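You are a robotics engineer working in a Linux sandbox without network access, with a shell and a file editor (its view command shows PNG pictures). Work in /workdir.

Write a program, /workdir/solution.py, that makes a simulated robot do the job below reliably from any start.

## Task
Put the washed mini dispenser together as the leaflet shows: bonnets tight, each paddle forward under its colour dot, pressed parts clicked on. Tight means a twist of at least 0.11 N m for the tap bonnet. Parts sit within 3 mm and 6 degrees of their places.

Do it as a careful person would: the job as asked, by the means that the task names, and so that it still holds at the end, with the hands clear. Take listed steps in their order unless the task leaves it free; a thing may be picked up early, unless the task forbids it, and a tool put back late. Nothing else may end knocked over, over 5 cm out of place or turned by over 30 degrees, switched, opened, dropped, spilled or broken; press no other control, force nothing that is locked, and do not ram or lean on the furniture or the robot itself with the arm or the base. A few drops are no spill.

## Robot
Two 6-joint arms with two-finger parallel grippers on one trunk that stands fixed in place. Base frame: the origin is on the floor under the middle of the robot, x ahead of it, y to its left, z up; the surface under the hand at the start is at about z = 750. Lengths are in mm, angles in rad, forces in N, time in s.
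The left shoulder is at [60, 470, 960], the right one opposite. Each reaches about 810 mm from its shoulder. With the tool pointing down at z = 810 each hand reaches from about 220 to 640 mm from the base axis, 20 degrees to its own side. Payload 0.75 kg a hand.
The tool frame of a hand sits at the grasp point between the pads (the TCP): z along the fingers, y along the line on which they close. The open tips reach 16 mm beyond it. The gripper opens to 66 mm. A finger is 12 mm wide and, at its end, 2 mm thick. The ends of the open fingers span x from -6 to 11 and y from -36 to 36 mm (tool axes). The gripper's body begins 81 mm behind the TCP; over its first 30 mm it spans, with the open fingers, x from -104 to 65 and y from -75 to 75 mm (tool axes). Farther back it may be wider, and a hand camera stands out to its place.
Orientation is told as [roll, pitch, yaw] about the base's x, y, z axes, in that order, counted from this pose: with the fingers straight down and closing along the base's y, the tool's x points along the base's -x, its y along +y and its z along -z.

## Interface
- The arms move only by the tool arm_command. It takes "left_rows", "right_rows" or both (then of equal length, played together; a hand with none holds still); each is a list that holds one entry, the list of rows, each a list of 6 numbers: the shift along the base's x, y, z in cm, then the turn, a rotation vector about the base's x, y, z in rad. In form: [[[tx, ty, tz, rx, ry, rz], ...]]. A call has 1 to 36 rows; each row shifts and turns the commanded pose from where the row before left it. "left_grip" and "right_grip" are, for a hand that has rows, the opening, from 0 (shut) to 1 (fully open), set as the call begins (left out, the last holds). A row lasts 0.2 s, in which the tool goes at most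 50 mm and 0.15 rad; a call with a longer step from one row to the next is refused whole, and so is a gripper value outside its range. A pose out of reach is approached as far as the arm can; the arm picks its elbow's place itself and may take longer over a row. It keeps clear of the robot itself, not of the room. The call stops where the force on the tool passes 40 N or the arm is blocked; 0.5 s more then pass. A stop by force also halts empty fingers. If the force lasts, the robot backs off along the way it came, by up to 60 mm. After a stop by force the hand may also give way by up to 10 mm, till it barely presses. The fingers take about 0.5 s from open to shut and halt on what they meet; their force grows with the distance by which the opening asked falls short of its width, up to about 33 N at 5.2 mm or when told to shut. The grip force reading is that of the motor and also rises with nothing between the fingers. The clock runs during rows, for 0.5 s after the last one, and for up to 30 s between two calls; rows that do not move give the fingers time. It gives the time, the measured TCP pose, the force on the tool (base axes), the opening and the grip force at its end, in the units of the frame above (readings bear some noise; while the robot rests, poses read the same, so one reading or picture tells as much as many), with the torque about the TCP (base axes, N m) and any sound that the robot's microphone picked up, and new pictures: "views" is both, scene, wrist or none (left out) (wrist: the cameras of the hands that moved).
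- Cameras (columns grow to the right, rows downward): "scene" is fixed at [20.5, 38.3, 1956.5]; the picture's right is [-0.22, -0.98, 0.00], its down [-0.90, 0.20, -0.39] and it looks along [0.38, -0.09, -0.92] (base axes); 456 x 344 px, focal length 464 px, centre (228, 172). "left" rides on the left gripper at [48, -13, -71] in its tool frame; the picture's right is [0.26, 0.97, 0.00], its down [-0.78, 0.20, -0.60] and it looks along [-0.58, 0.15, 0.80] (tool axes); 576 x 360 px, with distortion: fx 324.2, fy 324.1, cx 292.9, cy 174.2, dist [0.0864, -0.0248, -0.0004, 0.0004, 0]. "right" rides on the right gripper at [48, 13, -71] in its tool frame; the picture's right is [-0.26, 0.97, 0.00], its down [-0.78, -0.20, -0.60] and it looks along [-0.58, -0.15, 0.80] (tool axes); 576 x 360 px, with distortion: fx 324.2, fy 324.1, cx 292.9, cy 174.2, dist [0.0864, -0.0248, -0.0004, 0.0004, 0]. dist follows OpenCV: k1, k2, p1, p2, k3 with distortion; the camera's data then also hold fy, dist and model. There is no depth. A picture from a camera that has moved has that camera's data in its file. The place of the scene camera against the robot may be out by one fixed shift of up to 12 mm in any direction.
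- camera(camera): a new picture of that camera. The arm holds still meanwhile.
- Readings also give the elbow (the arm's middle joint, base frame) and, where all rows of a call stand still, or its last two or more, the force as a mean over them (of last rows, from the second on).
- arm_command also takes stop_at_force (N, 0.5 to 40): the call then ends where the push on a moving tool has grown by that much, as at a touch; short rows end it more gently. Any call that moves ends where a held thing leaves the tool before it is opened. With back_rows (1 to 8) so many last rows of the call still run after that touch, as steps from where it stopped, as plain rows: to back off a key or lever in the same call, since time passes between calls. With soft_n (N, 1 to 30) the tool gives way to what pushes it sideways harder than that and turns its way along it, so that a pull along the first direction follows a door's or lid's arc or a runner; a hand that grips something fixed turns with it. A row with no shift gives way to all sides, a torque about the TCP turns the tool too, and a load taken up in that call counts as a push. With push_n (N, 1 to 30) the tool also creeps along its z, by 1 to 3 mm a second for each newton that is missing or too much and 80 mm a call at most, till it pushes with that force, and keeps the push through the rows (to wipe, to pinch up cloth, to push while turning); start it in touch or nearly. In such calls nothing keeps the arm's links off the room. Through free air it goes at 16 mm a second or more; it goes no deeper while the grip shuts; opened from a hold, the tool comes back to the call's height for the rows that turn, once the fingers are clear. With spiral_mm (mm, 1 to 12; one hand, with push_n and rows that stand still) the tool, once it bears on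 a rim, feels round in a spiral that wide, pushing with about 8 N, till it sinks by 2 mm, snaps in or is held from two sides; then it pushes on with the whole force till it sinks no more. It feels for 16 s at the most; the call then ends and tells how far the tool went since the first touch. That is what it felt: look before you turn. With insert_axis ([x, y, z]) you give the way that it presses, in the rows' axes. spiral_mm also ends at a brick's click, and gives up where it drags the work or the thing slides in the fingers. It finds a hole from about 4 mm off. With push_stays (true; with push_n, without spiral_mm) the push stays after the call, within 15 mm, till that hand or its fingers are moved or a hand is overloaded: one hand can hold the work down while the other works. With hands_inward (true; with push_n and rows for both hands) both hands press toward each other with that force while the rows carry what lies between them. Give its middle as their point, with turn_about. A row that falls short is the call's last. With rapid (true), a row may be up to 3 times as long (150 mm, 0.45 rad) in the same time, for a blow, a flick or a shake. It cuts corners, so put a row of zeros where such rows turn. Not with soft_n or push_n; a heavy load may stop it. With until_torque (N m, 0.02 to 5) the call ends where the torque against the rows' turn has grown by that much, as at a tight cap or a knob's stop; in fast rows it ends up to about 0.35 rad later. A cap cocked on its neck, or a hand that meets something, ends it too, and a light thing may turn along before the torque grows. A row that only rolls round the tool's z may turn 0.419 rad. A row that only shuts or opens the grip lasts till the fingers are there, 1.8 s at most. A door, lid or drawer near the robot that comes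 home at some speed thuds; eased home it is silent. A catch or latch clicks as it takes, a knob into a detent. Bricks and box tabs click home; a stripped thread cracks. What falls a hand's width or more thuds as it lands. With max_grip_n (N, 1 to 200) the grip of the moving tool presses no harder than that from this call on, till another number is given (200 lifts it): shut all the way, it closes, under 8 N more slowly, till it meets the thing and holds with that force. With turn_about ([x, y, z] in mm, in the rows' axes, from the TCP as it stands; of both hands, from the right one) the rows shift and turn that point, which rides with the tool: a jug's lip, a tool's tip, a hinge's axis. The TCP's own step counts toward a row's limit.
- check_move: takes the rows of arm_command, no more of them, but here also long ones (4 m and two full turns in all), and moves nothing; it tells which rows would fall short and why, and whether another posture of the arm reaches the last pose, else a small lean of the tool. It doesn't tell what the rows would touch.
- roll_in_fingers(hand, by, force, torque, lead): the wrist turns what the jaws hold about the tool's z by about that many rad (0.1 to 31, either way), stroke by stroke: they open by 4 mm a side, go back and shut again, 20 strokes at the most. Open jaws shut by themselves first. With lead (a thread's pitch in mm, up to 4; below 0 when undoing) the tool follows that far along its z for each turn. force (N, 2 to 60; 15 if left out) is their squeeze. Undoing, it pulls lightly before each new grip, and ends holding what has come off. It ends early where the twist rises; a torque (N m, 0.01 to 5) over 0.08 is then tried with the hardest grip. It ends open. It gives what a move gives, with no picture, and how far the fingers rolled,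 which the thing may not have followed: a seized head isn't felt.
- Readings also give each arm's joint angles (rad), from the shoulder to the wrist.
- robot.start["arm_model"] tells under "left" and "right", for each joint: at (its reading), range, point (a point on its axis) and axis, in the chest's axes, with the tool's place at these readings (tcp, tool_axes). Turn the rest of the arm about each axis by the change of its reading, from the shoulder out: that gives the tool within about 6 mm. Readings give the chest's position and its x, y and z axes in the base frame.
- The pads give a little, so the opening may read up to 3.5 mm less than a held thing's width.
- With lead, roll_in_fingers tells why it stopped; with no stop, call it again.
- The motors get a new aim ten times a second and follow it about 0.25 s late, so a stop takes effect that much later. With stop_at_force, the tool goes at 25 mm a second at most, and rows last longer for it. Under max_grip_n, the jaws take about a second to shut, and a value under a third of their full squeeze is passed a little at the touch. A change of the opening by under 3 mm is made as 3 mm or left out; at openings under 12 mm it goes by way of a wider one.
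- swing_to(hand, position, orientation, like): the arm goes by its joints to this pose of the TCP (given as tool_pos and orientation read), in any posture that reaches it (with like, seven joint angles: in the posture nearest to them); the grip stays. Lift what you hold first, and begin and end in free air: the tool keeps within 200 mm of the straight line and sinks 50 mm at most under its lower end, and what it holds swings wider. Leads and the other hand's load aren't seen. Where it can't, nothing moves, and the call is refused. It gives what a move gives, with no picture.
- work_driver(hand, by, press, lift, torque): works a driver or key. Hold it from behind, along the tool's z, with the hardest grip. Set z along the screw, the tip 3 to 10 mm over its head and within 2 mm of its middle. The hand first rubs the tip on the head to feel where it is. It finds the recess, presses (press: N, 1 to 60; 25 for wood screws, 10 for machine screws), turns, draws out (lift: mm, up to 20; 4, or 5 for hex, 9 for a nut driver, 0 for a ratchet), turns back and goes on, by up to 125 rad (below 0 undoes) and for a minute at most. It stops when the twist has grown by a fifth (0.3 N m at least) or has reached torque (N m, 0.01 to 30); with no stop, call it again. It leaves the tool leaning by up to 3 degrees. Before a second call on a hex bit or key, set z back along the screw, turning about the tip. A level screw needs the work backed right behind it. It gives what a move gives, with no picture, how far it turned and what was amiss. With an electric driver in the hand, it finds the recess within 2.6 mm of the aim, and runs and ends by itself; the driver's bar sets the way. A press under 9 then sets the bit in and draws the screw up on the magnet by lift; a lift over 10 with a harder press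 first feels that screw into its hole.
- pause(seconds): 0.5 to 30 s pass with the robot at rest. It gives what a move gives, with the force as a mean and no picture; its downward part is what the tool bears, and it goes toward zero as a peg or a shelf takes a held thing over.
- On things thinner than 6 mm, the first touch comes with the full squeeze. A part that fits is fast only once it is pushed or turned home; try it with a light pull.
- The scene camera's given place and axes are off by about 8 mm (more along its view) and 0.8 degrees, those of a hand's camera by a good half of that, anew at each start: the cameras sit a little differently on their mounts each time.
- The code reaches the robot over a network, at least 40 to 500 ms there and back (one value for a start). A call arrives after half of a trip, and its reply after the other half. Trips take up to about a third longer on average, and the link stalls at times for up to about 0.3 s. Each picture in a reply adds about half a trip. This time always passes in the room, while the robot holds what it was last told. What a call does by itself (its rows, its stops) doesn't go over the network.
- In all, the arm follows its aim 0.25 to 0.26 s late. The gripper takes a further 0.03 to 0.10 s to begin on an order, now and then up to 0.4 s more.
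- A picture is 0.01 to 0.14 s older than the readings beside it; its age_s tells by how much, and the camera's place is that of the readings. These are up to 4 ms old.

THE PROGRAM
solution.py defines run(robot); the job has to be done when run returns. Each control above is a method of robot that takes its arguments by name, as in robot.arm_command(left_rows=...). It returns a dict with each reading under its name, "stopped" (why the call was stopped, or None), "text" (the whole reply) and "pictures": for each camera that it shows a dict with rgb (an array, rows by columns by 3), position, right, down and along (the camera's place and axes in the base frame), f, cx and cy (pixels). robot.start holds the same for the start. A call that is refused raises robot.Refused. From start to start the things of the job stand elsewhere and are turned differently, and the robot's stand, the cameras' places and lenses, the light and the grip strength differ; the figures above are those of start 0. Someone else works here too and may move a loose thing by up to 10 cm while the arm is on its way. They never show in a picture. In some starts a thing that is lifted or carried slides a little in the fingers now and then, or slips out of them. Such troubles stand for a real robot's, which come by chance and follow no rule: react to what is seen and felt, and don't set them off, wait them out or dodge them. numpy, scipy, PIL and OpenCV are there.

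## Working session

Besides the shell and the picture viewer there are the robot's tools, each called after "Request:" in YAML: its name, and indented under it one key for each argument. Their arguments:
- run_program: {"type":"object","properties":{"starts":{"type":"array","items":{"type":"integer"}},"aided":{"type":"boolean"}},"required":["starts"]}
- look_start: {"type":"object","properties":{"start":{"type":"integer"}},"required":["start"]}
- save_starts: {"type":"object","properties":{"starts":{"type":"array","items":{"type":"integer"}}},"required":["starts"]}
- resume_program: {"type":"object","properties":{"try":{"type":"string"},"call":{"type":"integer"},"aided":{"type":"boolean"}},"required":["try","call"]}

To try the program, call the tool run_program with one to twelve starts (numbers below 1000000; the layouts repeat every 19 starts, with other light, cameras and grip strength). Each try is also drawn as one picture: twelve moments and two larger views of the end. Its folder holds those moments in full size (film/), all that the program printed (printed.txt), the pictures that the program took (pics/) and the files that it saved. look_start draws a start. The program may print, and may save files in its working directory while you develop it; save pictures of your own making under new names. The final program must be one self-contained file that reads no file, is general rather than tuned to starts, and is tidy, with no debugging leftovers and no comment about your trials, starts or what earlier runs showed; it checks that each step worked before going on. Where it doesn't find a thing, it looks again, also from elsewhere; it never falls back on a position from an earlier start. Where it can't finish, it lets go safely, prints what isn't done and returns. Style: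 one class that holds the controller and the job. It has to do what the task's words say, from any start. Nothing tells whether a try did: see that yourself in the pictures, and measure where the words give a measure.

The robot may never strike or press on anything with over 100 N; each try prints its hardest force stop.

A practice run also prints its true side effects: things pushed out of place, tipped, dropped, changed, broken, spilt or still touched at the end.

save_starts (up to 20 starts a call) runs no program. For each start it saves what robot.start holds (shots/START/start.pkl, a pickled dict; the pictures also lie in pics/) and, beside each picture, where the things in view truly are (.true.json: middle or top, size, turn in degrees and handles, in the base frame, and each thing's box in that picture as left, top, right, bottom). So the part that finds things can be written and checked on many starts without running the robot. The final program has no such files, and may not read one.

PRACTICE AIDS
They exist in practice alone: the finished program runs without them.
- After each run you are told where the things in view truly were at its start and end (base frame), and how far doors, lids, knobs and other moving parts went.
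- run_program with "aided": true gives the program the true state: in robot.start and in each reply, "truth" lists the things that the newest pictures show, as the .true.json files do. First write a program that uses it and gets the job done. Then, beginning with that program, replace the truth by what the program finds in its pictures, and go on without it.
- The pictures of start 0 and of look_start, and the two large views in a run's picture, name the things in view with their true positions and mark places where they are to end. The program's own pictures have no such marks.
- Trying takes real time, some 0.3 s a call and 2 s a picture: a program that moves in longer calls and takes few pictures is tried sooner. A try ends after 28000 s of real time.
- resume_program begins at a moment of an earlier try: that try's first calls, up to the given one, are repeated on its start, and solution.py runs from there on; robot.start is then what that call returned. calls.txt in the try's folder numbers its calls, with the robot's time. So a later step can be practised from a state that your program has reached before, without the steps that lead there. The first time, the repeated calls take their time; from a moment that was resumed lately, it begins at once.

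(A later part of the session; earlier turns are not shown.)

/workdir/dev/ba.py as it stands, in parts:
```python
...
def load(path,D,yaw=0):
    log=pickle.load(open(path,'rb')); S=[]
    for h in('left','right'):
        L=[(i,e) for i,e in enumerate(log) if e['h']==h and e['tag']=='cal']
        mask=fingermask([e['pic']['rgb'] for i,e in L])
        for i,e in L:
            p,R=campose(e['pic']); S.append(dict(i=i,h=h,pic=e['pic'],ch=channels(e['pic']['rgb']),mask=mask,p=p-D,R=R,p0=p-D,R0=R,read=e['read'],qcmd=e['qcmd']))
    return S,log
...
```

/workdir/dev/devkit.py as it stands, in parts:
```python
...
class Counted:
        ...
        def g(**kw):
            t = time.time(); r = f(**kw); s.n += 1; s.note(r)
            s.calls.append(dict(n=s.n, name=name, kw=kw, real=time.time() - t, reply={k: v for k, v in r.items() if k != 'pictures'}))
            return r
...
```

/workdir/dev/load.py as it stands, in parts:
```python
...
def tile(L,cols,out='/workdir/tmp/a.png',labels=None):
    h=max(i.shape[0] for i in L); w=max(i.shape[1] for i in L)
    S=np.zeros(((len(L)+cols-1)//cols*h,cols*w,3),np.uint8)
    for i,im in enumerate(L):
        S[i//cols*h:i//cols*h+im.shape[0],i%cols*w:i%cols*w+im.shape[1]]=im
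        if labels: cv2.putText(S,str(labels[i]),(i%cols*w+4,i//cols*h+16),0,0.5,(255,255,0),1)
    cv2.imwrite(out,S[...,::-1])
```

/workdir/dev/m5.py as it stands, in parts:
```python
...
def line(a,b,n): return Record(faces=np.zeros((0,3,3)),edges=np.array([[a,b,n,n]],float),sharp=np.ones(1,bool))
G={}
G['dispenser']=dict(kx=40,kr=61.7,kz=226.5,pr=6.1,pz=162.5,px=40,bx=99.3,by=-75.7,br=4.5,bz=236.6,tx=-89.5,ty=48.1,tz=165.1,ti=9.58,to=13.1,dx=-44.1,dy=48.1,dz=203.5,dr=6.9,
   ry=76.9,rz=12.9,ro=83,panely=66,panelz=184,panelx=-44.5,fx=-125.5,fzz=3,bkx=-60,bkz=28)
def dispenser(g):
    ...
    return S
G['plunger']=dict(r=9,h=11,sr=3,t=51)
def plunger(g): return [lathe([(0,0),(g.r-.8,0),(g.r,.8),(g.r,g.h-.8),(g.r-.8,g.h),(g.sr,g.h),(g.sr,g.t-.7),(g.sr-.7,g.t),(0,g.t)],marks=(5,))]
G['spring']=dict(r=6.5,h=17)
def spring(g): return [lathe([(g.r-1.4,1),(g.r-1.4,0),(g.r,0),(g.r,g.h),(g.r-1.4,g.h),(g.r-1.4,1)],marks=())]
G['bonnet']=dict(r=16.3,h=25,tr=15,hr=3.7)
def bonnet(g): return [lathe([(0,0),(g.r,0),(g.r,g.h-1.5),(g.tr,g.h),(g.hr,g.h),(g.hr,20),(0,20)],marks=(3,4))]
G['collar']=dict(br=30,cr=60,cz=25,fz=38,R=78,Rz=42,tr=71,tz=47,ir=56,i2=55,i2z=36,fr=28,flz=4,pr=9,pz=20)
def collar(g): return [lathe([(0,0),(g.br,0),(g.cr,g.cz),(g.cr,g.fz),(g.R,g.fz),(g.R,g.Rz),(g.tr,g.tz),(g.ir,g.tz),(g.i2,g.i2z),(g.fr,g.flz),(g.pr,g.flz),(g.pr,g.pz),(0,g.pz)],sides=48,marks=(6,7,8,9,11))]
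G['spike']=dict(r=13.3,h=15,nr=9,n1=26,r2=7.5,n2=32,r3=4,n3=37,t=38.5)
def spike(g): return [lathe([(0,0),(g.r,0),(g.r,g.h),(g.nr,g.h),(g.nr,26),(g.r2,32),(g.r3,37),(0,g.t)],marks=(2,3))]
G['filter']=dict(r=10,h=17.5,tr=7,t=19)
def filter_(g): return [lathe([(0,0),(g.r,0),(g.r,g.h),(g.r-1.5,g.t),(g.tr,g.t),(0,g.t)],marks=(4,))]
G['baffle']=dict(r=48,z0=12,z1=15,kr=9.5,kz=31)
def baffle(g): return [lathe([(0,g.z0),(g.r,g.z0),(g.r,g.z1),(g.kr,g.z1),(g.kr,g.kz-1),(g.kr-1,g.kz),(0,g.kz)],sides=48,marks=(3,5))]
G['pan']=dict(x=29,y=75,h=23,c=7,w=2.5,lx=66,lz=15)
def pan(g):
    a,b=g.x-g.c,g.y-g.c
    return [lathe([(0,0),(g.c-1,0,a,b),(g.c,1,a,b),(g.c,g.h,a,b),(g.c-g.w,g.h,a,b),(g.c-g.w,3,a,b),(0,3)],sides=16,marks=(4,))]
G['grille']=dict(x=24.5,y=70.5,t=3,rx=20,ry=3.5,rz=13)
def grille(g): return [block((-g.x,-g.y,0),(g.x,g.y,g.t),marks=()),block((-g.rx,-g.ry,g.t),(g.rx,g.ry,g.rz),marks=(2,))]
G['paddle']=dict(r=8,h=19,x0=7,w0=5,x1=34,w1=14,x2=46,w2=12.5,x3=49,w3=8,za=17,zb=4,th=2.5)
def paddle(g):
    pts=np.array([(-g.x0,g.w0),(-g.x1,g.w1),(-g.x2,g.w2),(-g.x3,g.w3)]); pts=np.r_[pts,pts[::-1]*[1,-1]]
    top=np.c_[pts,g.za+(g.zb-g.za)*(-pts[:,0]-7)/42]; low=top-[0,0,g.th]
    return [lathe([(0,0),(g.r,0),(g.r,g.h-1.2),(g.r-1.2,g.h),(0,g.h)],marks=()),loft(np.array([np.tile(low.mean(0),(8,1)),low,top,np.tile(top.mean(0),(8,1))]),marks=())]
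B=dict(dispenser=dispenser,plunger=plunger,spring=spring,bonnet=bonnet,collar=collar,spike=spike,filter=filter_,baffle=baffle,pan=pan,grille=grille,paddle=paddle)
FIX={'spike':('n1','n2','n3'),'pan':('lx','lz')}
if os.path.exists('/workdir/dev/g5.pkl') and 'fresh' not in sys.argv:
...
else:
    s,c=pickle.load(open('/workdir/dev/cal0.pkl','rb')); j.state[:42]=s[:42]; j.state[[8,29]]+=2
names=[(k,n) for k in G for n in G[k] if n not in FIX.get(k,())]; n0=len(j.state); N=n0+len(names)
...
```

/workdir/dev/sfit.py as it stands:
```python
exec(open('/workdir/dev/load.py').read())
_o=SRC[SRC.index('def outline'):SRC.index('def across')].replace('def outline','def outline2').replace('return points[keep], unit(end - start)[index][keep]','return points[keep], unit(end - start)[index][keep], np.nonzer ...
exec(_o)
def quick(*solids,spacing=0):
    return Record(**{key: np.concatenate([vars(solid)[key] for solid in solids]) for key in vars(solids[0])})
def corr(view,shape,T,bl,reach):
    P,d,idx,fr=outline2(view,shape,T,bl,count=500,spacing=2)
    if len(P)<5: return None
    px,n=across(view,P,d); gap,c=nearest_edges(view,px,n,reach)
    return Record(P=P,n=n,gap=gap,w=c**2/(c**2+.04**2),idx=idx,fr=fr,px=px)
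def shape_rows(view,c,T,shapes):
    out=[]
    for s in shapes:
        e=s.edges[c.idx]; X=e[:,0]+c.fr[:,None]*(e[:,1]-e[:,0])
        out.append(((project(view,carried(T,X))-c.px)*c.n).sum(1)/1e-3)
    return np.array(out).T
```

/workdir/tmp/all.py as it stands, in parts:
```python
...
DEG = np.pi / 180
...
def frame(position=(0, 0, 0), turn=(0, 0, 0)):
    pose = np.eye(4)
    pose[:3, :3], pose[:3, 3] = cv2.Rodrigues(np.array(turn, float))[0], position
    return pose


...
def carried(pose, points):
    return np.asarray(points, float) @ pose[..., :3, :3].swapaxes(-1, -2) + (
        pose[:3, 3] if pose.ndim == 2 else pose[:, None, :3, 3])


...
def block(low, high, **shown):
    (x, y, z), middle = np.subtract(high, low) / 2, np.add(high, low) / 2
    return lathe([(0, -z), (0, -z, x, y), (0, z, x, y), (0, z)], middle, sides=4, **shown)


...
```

View /workdir/tmp/a.png

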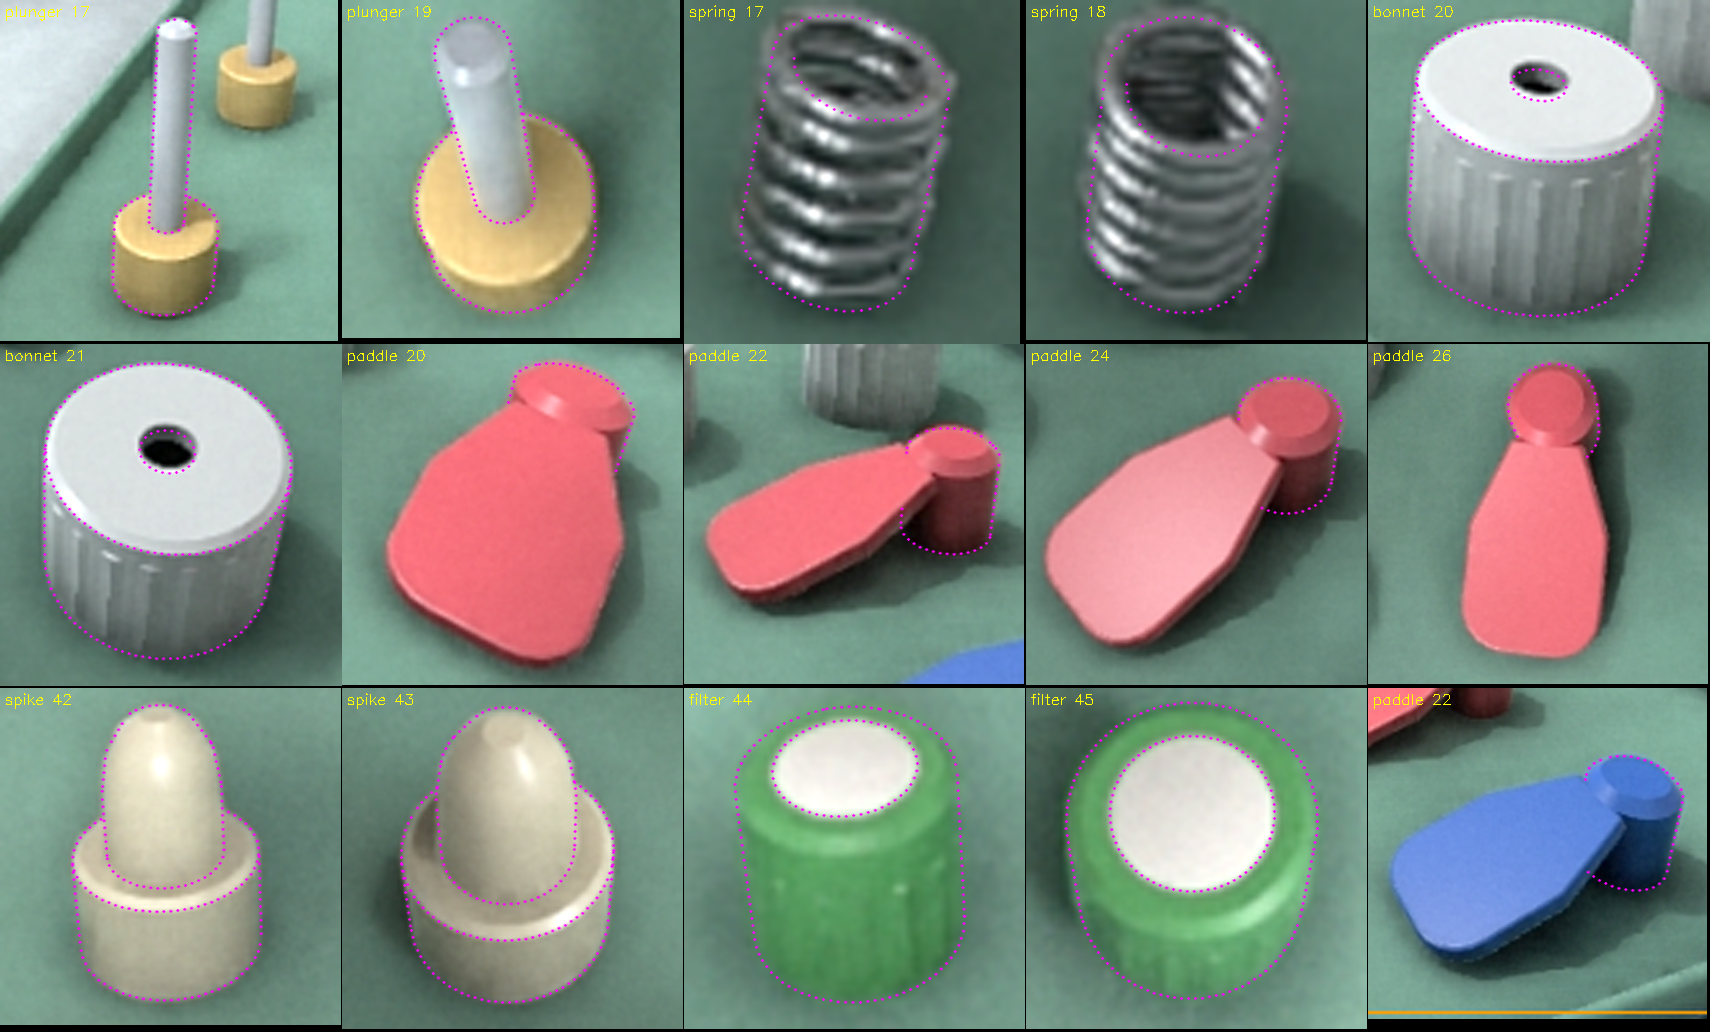

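View /workdir/tmp/b.png

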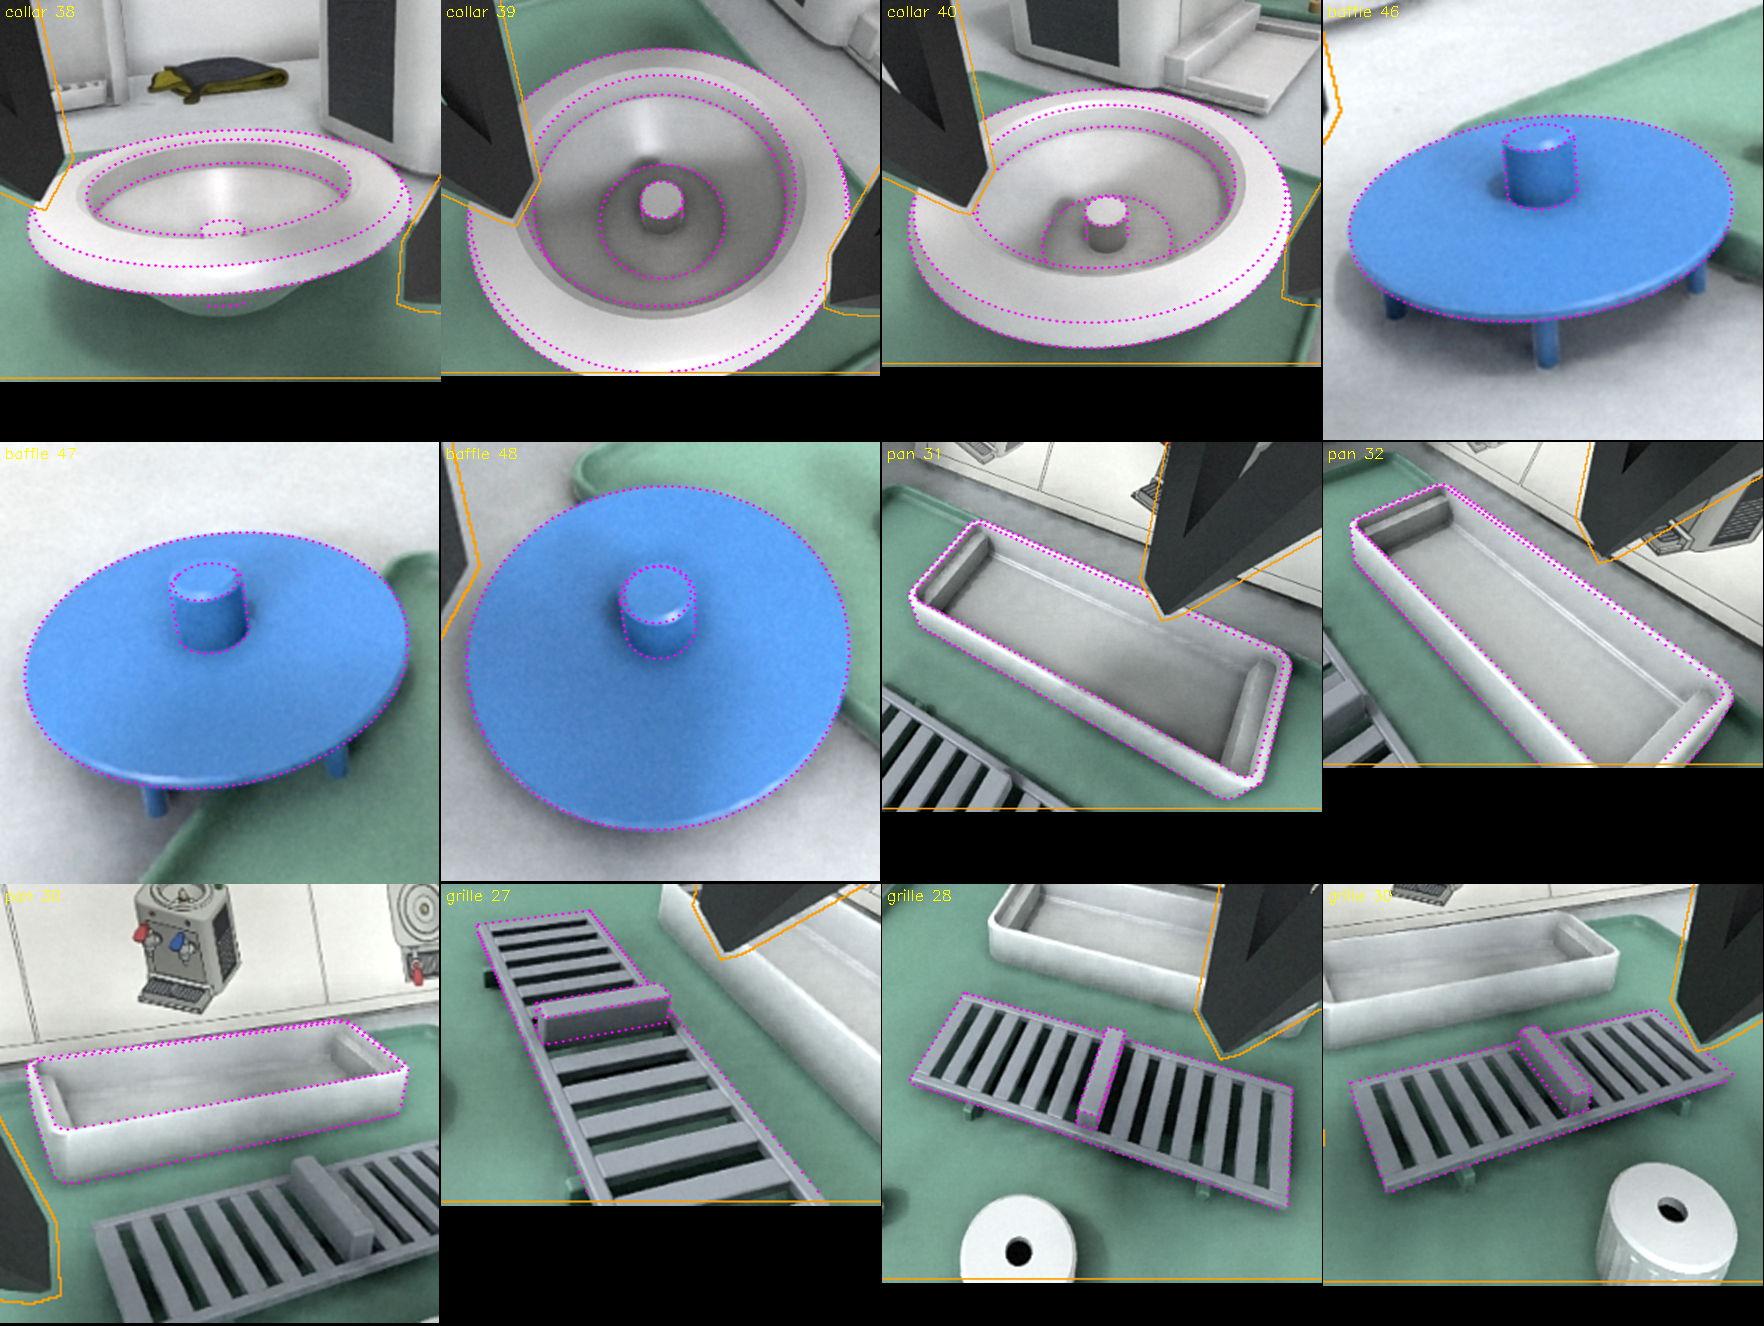

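```bash
cd /workdir; python3 - <<'E'
s=open('dev/m5.py').read()
import re
def rep(a,b):
    global s
    assert a in s,a
    s=s.replace(a,b)
rep("G['plunger']=dict(r=9,h=11,sr=3,t=51)","G['plunger']=dict(r=9,h=14,sr=3,t=52,b=1)")
rep("[(0,0),(g.r-.8,0),(g.r,.8),","[(0,g.b),(g.r-.8,g.b),(g.r,g.b+.8),")
rep("G['spring']=dict(r=6.5,h=17)","G['spring']=dict(r=6.2,h=18)")
rep("G['bonnet']=dict(r=16.3,h=25,tr=15,hr=3.7)","G['bonnet']=dict(r=16.5,h=26,tr=15,hr=3.7,b=1,c=24.5)")
rep("[(0,0),(g.r,0),(g.r,g.h-1.5),(g.tr,g.h),(g.hr,g.h),(g.hr,20),(0,20)],marks=(3,4)","[(0,g.b),(g.r,g.b),(g.r,g.c),(g.tr,g.h),(g.hr,g.h),(g.hr,23),(3.69,10),(0,10)],marks=(2,4)")
rep("G['collar']=dict(br=30,cr=60,cz=25,fz=38,R=78,Rz=42,tr=71,tz=47,ir=56,i2=55,i2z=36,fr=28,flz=4,pr=9,pz=20)","G['collar']=dict(br=33,cr=58,cz=30,fz=40,R=77.7,Rz=42,tr=74,tz=46,mr=60,mz=48,ir=55.3,iz=45,i2=54.5,i2z=34,fr=30.6,flz=4.5,pr=9.8,pz=21.4)")
rep("[(0,0),(g.br,0),(g.cr,g.cz),(g.cr,g.fz),(g.R,g.fz),(g.R,g.Rz),(g.tr,g.tz),(g.ir,g.tz),(g.i2,g.i2z),(g.fr,g.flz),(g.pr,g.flz),(g.pr,g.pz),(0,g.pz)],sides=48,marks=(6,7,8,9,11)","[(0,1),(g.br,1),(g.cr,g.cz),(g.cr,g.fz),(g.R,g.fz),(g.R,g.Rz),(g.tr,g.tz),(g.mr,g.mz),(g.ir,g.iz),(g.i2,g.i2z),(g.fr,g.flz),(g.pr,g.flz),(g.pr,g.pz),(0,g.pz)],sides=48,marks=(7,9,10,12)")
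rep("G['spike']=dict(r=13.3,h=15,","G['spike']=dict(b=1,r=13.5,h=16,"); rep("[(0,0),(g.r,0),(g.r,g.h),(g.nr,g.h),(g.nr,26),(g.r2,32),(g.r3,37),(0,g.t)],marks=(2,3)","[(0,g.b),(g.r,g.b),(g.r,g.h),(g.r-1.3,g.h+1),(g.nr,g.h+1),(g.nr,27),(g.r2,33),(g.r3,37.5),(2.5,39),(0,39)],marks=(2,)")
rep("G['filter']=dict(r=10,h=17.5,tr=7,t=19)","G['filter']=dict(r=10,h=18.5,tr=6.5,t=20.4,b=1)"); rep("[(0,0),(g.r,0),(g.r,g.h),(g.r-1.5,g.t)","[(0,g.b),(g.r,g.b),(g.r,g.h),(g.r-1.5,g.t-.4)")
rep("G['pan']=dict(x=29,y=75,h=23,c=7,w=2.5,lx=66,lz=15)","G['pan']=dict(x=28.7,y=74.9,h=23,c=7,w=2.5,lx=66,lz=17,b=1)")
rep("[(0,0),(g.c-1,0,a,b),(g.c,1,a,b),(g.c,g.h,a,b),(g.c-g.w,g.h,a,b),(g.c-g.w,3,a,b),(0,3)],sides=16,marks=(4,))]","[(0,g.b),(g.c-1,g.b,a,b),(g.c,g.b+1,a,b),(g.c,g.h,a,b),(g.c-g.w,g.h,a,b),(g.c-g.w,3,a,b),(0,3)],sides=16,marks=(4,))]+[line((-23,s*g.lx,g.lz),(23,s*g.lx,g.lz),(0,-s,.1)) for s in(1,-1)]")
rep("G['grille']=dict(x=24.5,y=70.5,t=3,rx=20,ry=3.5,rz=13)","G['grille']=dict(x=24.3,y=70,t=4,rx=20.2,ry=3.7,rz=13.7,b=1)"); rep("block((-g.x,-g.y,0)","block((-g.x,-g.y,g.b)")
rep("G['paddle']=dict(r=8,h=19,x0=7,w0=5,x1=34,w1=14,x2=46,w2=12.5,x3=49,w3=8,za=17,zb=4,th=2.5)","G['paddle']=dict(r=8.9,h=20,x0=8,w0=7,x1=27,w1=14,x2=43.5,w2=13.3,x3=47.7,w3=7.6,za=18,zb=4.5,th=2.5,b=1,x4=46.5,w4=11.3)")
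rep("(-g.x2,g.w2),(-g.x3","(-g.x2,g.w2),(-g.x4,g.w4),(-g.x3"); s=s.replace("(8,1)","(10,1)")
rep("[(0,0),(g.r,0),(g.r,g.h-1.2),(g.r-1.2,g.h),(0,g.h)]","[(0,g.b),(g.r,g.b),(g.r,g.h-2.2),(g.r-2.2,g.h),(0,g.h)]")
rep("FIX={'spike':('n1','n2','n3'),'pan':('lx','lz')}","FIX={'spike':('n1','n2','n3','t'),'plunger':('t',),'bonnet':('h',),'paddle':('th',),'spring':('r','h'),'collar':('cr','cz')}")
rep("j.state[[8,29]]+=2","j.state[[8,29]]+=3"); rep("kz=226.5","kz=227.4"); rep("tz=165.1","tz=166.2");rep("dz=203.5","dz=204.6");rep("bz=236.6","bz=237.3");rep("tx=-89.5","tx=-90.8");rep("dx=-44.1","dx=-44.9");rep("rz=12.9","rz=14.5");rep("panely=66,panelz=184","panely=70.5,panelz=181.2")
open('dev/m5.py','w').write(s)
E
time python3 dev/m5.py 6,5,4,4,3,3,2,2,1.5,1.5 fresh
```

```text
6.0 1.45 [0.46 0.35 0.4  0.09 0.16 0.1 ]
5.0 0.46 [0.49 0.4  0.47 0.1  0.17 0.11]
4.0 0.34 [0.47 0.4  0.5  0.11 0.14 0.11]
4.0 0.29 [0.47 0.42 0.53 0.11 0.13 0.11]
3.0 0.26 [0.44 0.4  0.54 0.11 0.12 0.1 ]
3.0 0.25 [0.42 0.38 0.5  0.11 0.11 0.1 ]
2.0 0.23 [0.39 0.34 0.48 0.1  0.09 0.09]
2.0 0.21 [0.38 0.32 0.46 0.11 0.09 0.08]
1.5 0.21 [0.35 0.29 0.41 0.09 0.07 0.07]
1.5 0.2 [0.35 0.28 0.37 0.08 0.07 0.06]
dispenser kx=38.79(0.3) kr=61.81(0.0) kz=228.92(0.1) pr=6.19(0.0) pz=164.49(0.2) px=39.06(0.3) bx=98.40(0.3) by=-75.70(0.1) br=4.28(0.0) bz=238.79(0.1) tx=-91.45(0.2) ty=48.16(0.0) tz=167.84(0.1) ti=9.59(0.0) to=13.12(0.0) dx=-45.63(0.3) dy=48.16(0.0) dz=206.20(0.1) dr=6.96(0.0) ry=76.67(0.1) rz=16.09(0.1) ro=83.00(1.8) panely=70.31(0.0) panelz=182.78(0.1) panelx=-45.25(0.3) fx=-126.12(0.2) fzz=4.83(0.1) bkx=-60.00(1.8) bkz=28.00(1.8)
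plunger r=8.89(0.0) h=14.27(0.1) sr=3.00(0.0) t=52.00(0.0) b=1.19(0.1)
spring r=6.20(0.0) h=18.00(0.0)
bonnet r=16.52(0.0) h=26.00(0.0) tr=15.33(0.0) hr=3.84(0.0) b=0.42(0.0) c=24.74(0.0)
collar br=32.46(0.2) cr=58.00(0.0) cz=30.00(0.0) fz=39.64(0.1) R=77.82(0.1) Rz=41.86(0.2) tr=74.63(0.2) tz=47.10(0.1) mr=59.84(0.1) mz=47.85(0.1) ir=56.18(0.1) iz=44.34(0.3) i2=55.31(0.1) i2z=30.92(0.1) fr=30.86(0.1) flz=4.16(0.2) pr=9.83(0.1) pz=21.20(0.2)
spike b=0.56(0.1) r=13.52(0.0) h=15.85(0.1) nr=8.55(0.0) n1=26.00(0.0) r2=7.44(0.1) n2=32.00(0.0) r3=4.79(0.1) n3=37.00(0.0) t=38.50(0.0)
filter r=10.01(0.0) h=18.72(0.2) tr=6.54(0.0) t=19.89(0.1) b=0.24(0.2)
baffle r=47.64(0.1) z0=14.06(0.9) z1=16.41(0.9) kr=8.97(0.0) kz=31.56(0.9)
pan x=28.90(0.0) y=75.09(0.1) h=23.58(0.1) c=7.48(0.2) w=2.75(0.0) lx=65.48(0.1) lz=18.53(0.2) b=2.27(0.1)
grille x=24.30(0.0) y=70.22(0.0) t=3.77(0.1) rx=20.38(0.1) ry=3.70(0.0) rz=13.54(0.1) b=0.51(0.1)
paddle r=8.88(0.0) h=19.88(0.1) x0=8.55(0.0) w0=6.75(0.0) x1=25.12(0.1) w1=13.41(0.0) x2=42.35(0.1) w2=13.23(0.0) x3=47.96(0.0) w3=6.27(0.1) za=18.36(0.1) zb=5.41(0.1) th=2.50(0.0) b=0.21(0.1) x4=46.20(0.1) w4=10.48(0.1)
[ 0.91 -0.08 -0.13 -2.72 -1.25 -2.17] [-5.16  2.04 -2.14] [ 1.63 -0.46  2.56  0.05 -0.46  0.35]
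[ 0.28 -0.34  0.09 -0.93  1.27 -0.53] [ 4.42  0.45 -2.72] [-6.83  1.85  1.81  0.36 -0.22 -0.46]
dispenser [-0.01 -0.14  0.01 -0.    0.02  0.02]
plunger [-0.05 -0.08 -0.05  0.   -0.   -0.  ]
plunger [ 0.08  0.03 -0.07 -0.   -0.    0.01]
spring [ 0.08 -0.23 -0.04  0.   -0.    0.  ]
spring [-0.19 -0.36 -0.06  0.   -0.    0.  ]
bonnet [ 0.08 -0.1   0.01  0.    0.    0.01]
bonnet [ 0.09 -0.06  0.05  0.    0.    0.07]
collar [-0.1   0.48  0.    0.   -0.01 -0.02]
spike [-0.11  0.16 -0.04 -0.   -0.   -0.02]
filter [ 0.18  0.24  0.    0.   -0.   -0.01]
pan [-0.04  0.18  0.   -0.   -0.   -0.03]
grille [ 0.05  0.15  0.    0.   -0.    0.  ]
paddle [-0.45 -0.05 -0.03  0.02 -0.03 -0.22]
paddle [-0.48  0.03  0.03  0.04  0.06 -0.32]
baffle [ 0.32 -0.79  0.43 -3.25 -0.94 -0.  ]
real	1m2.217s
user	1m0.480s
sys	0m0.845s
```

```bash
cd /workdir; cat > dev/s2.py <<'E'
exec(open('/workdir/dev/load.py').read())
import json
L=[]
for s in range(19):
    st=pickle.load(open(f'/workdir/shots/{s}/start.pkl','rb')); p=st['pictures']['scene']
    th=[t for f in glob.glob(f'/workdir/shots/{s}/pics/*.true.json') for t in json.load(open(f))['things']]
    d=[t for t in th if t['name']=='mini dispenser'][0]; D=frame((*d['centre'][:2],750),(0,0,(d['yaw']+90)*DEG))
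    R=np.array([p['right'],p['down'],p['along']])
    X,Y=np.meshgrid(np.arange(200,-340,-2.),np.arange(560,-600,-2.),indexing='ij')
    c=(carried(D,np.stack([X,Y,0*X],-1).reshape(-1,3))-p['position'])@R.T; u=(c[:,:2]/c[:,2:]*p['f']+[p['cx'],p['cy']]).reshape(*X.shape,2).astype(np.float32)
    im=cv2.remap(p['rgb'],u,None,cv2.INTER_CUBIC).astype(np.float32); im=(255*np.clip(im/np.percentile(im,99.5),0,1)).astype(np.uint8)
    im[(200+226)//2,::6]=(255,0,255); L.append(im)
tile(L,3,labels=list(range(19)),out='/workdir/tmp/c.png')
E
python3 dev/s2.py
```

```text
(no output)
```

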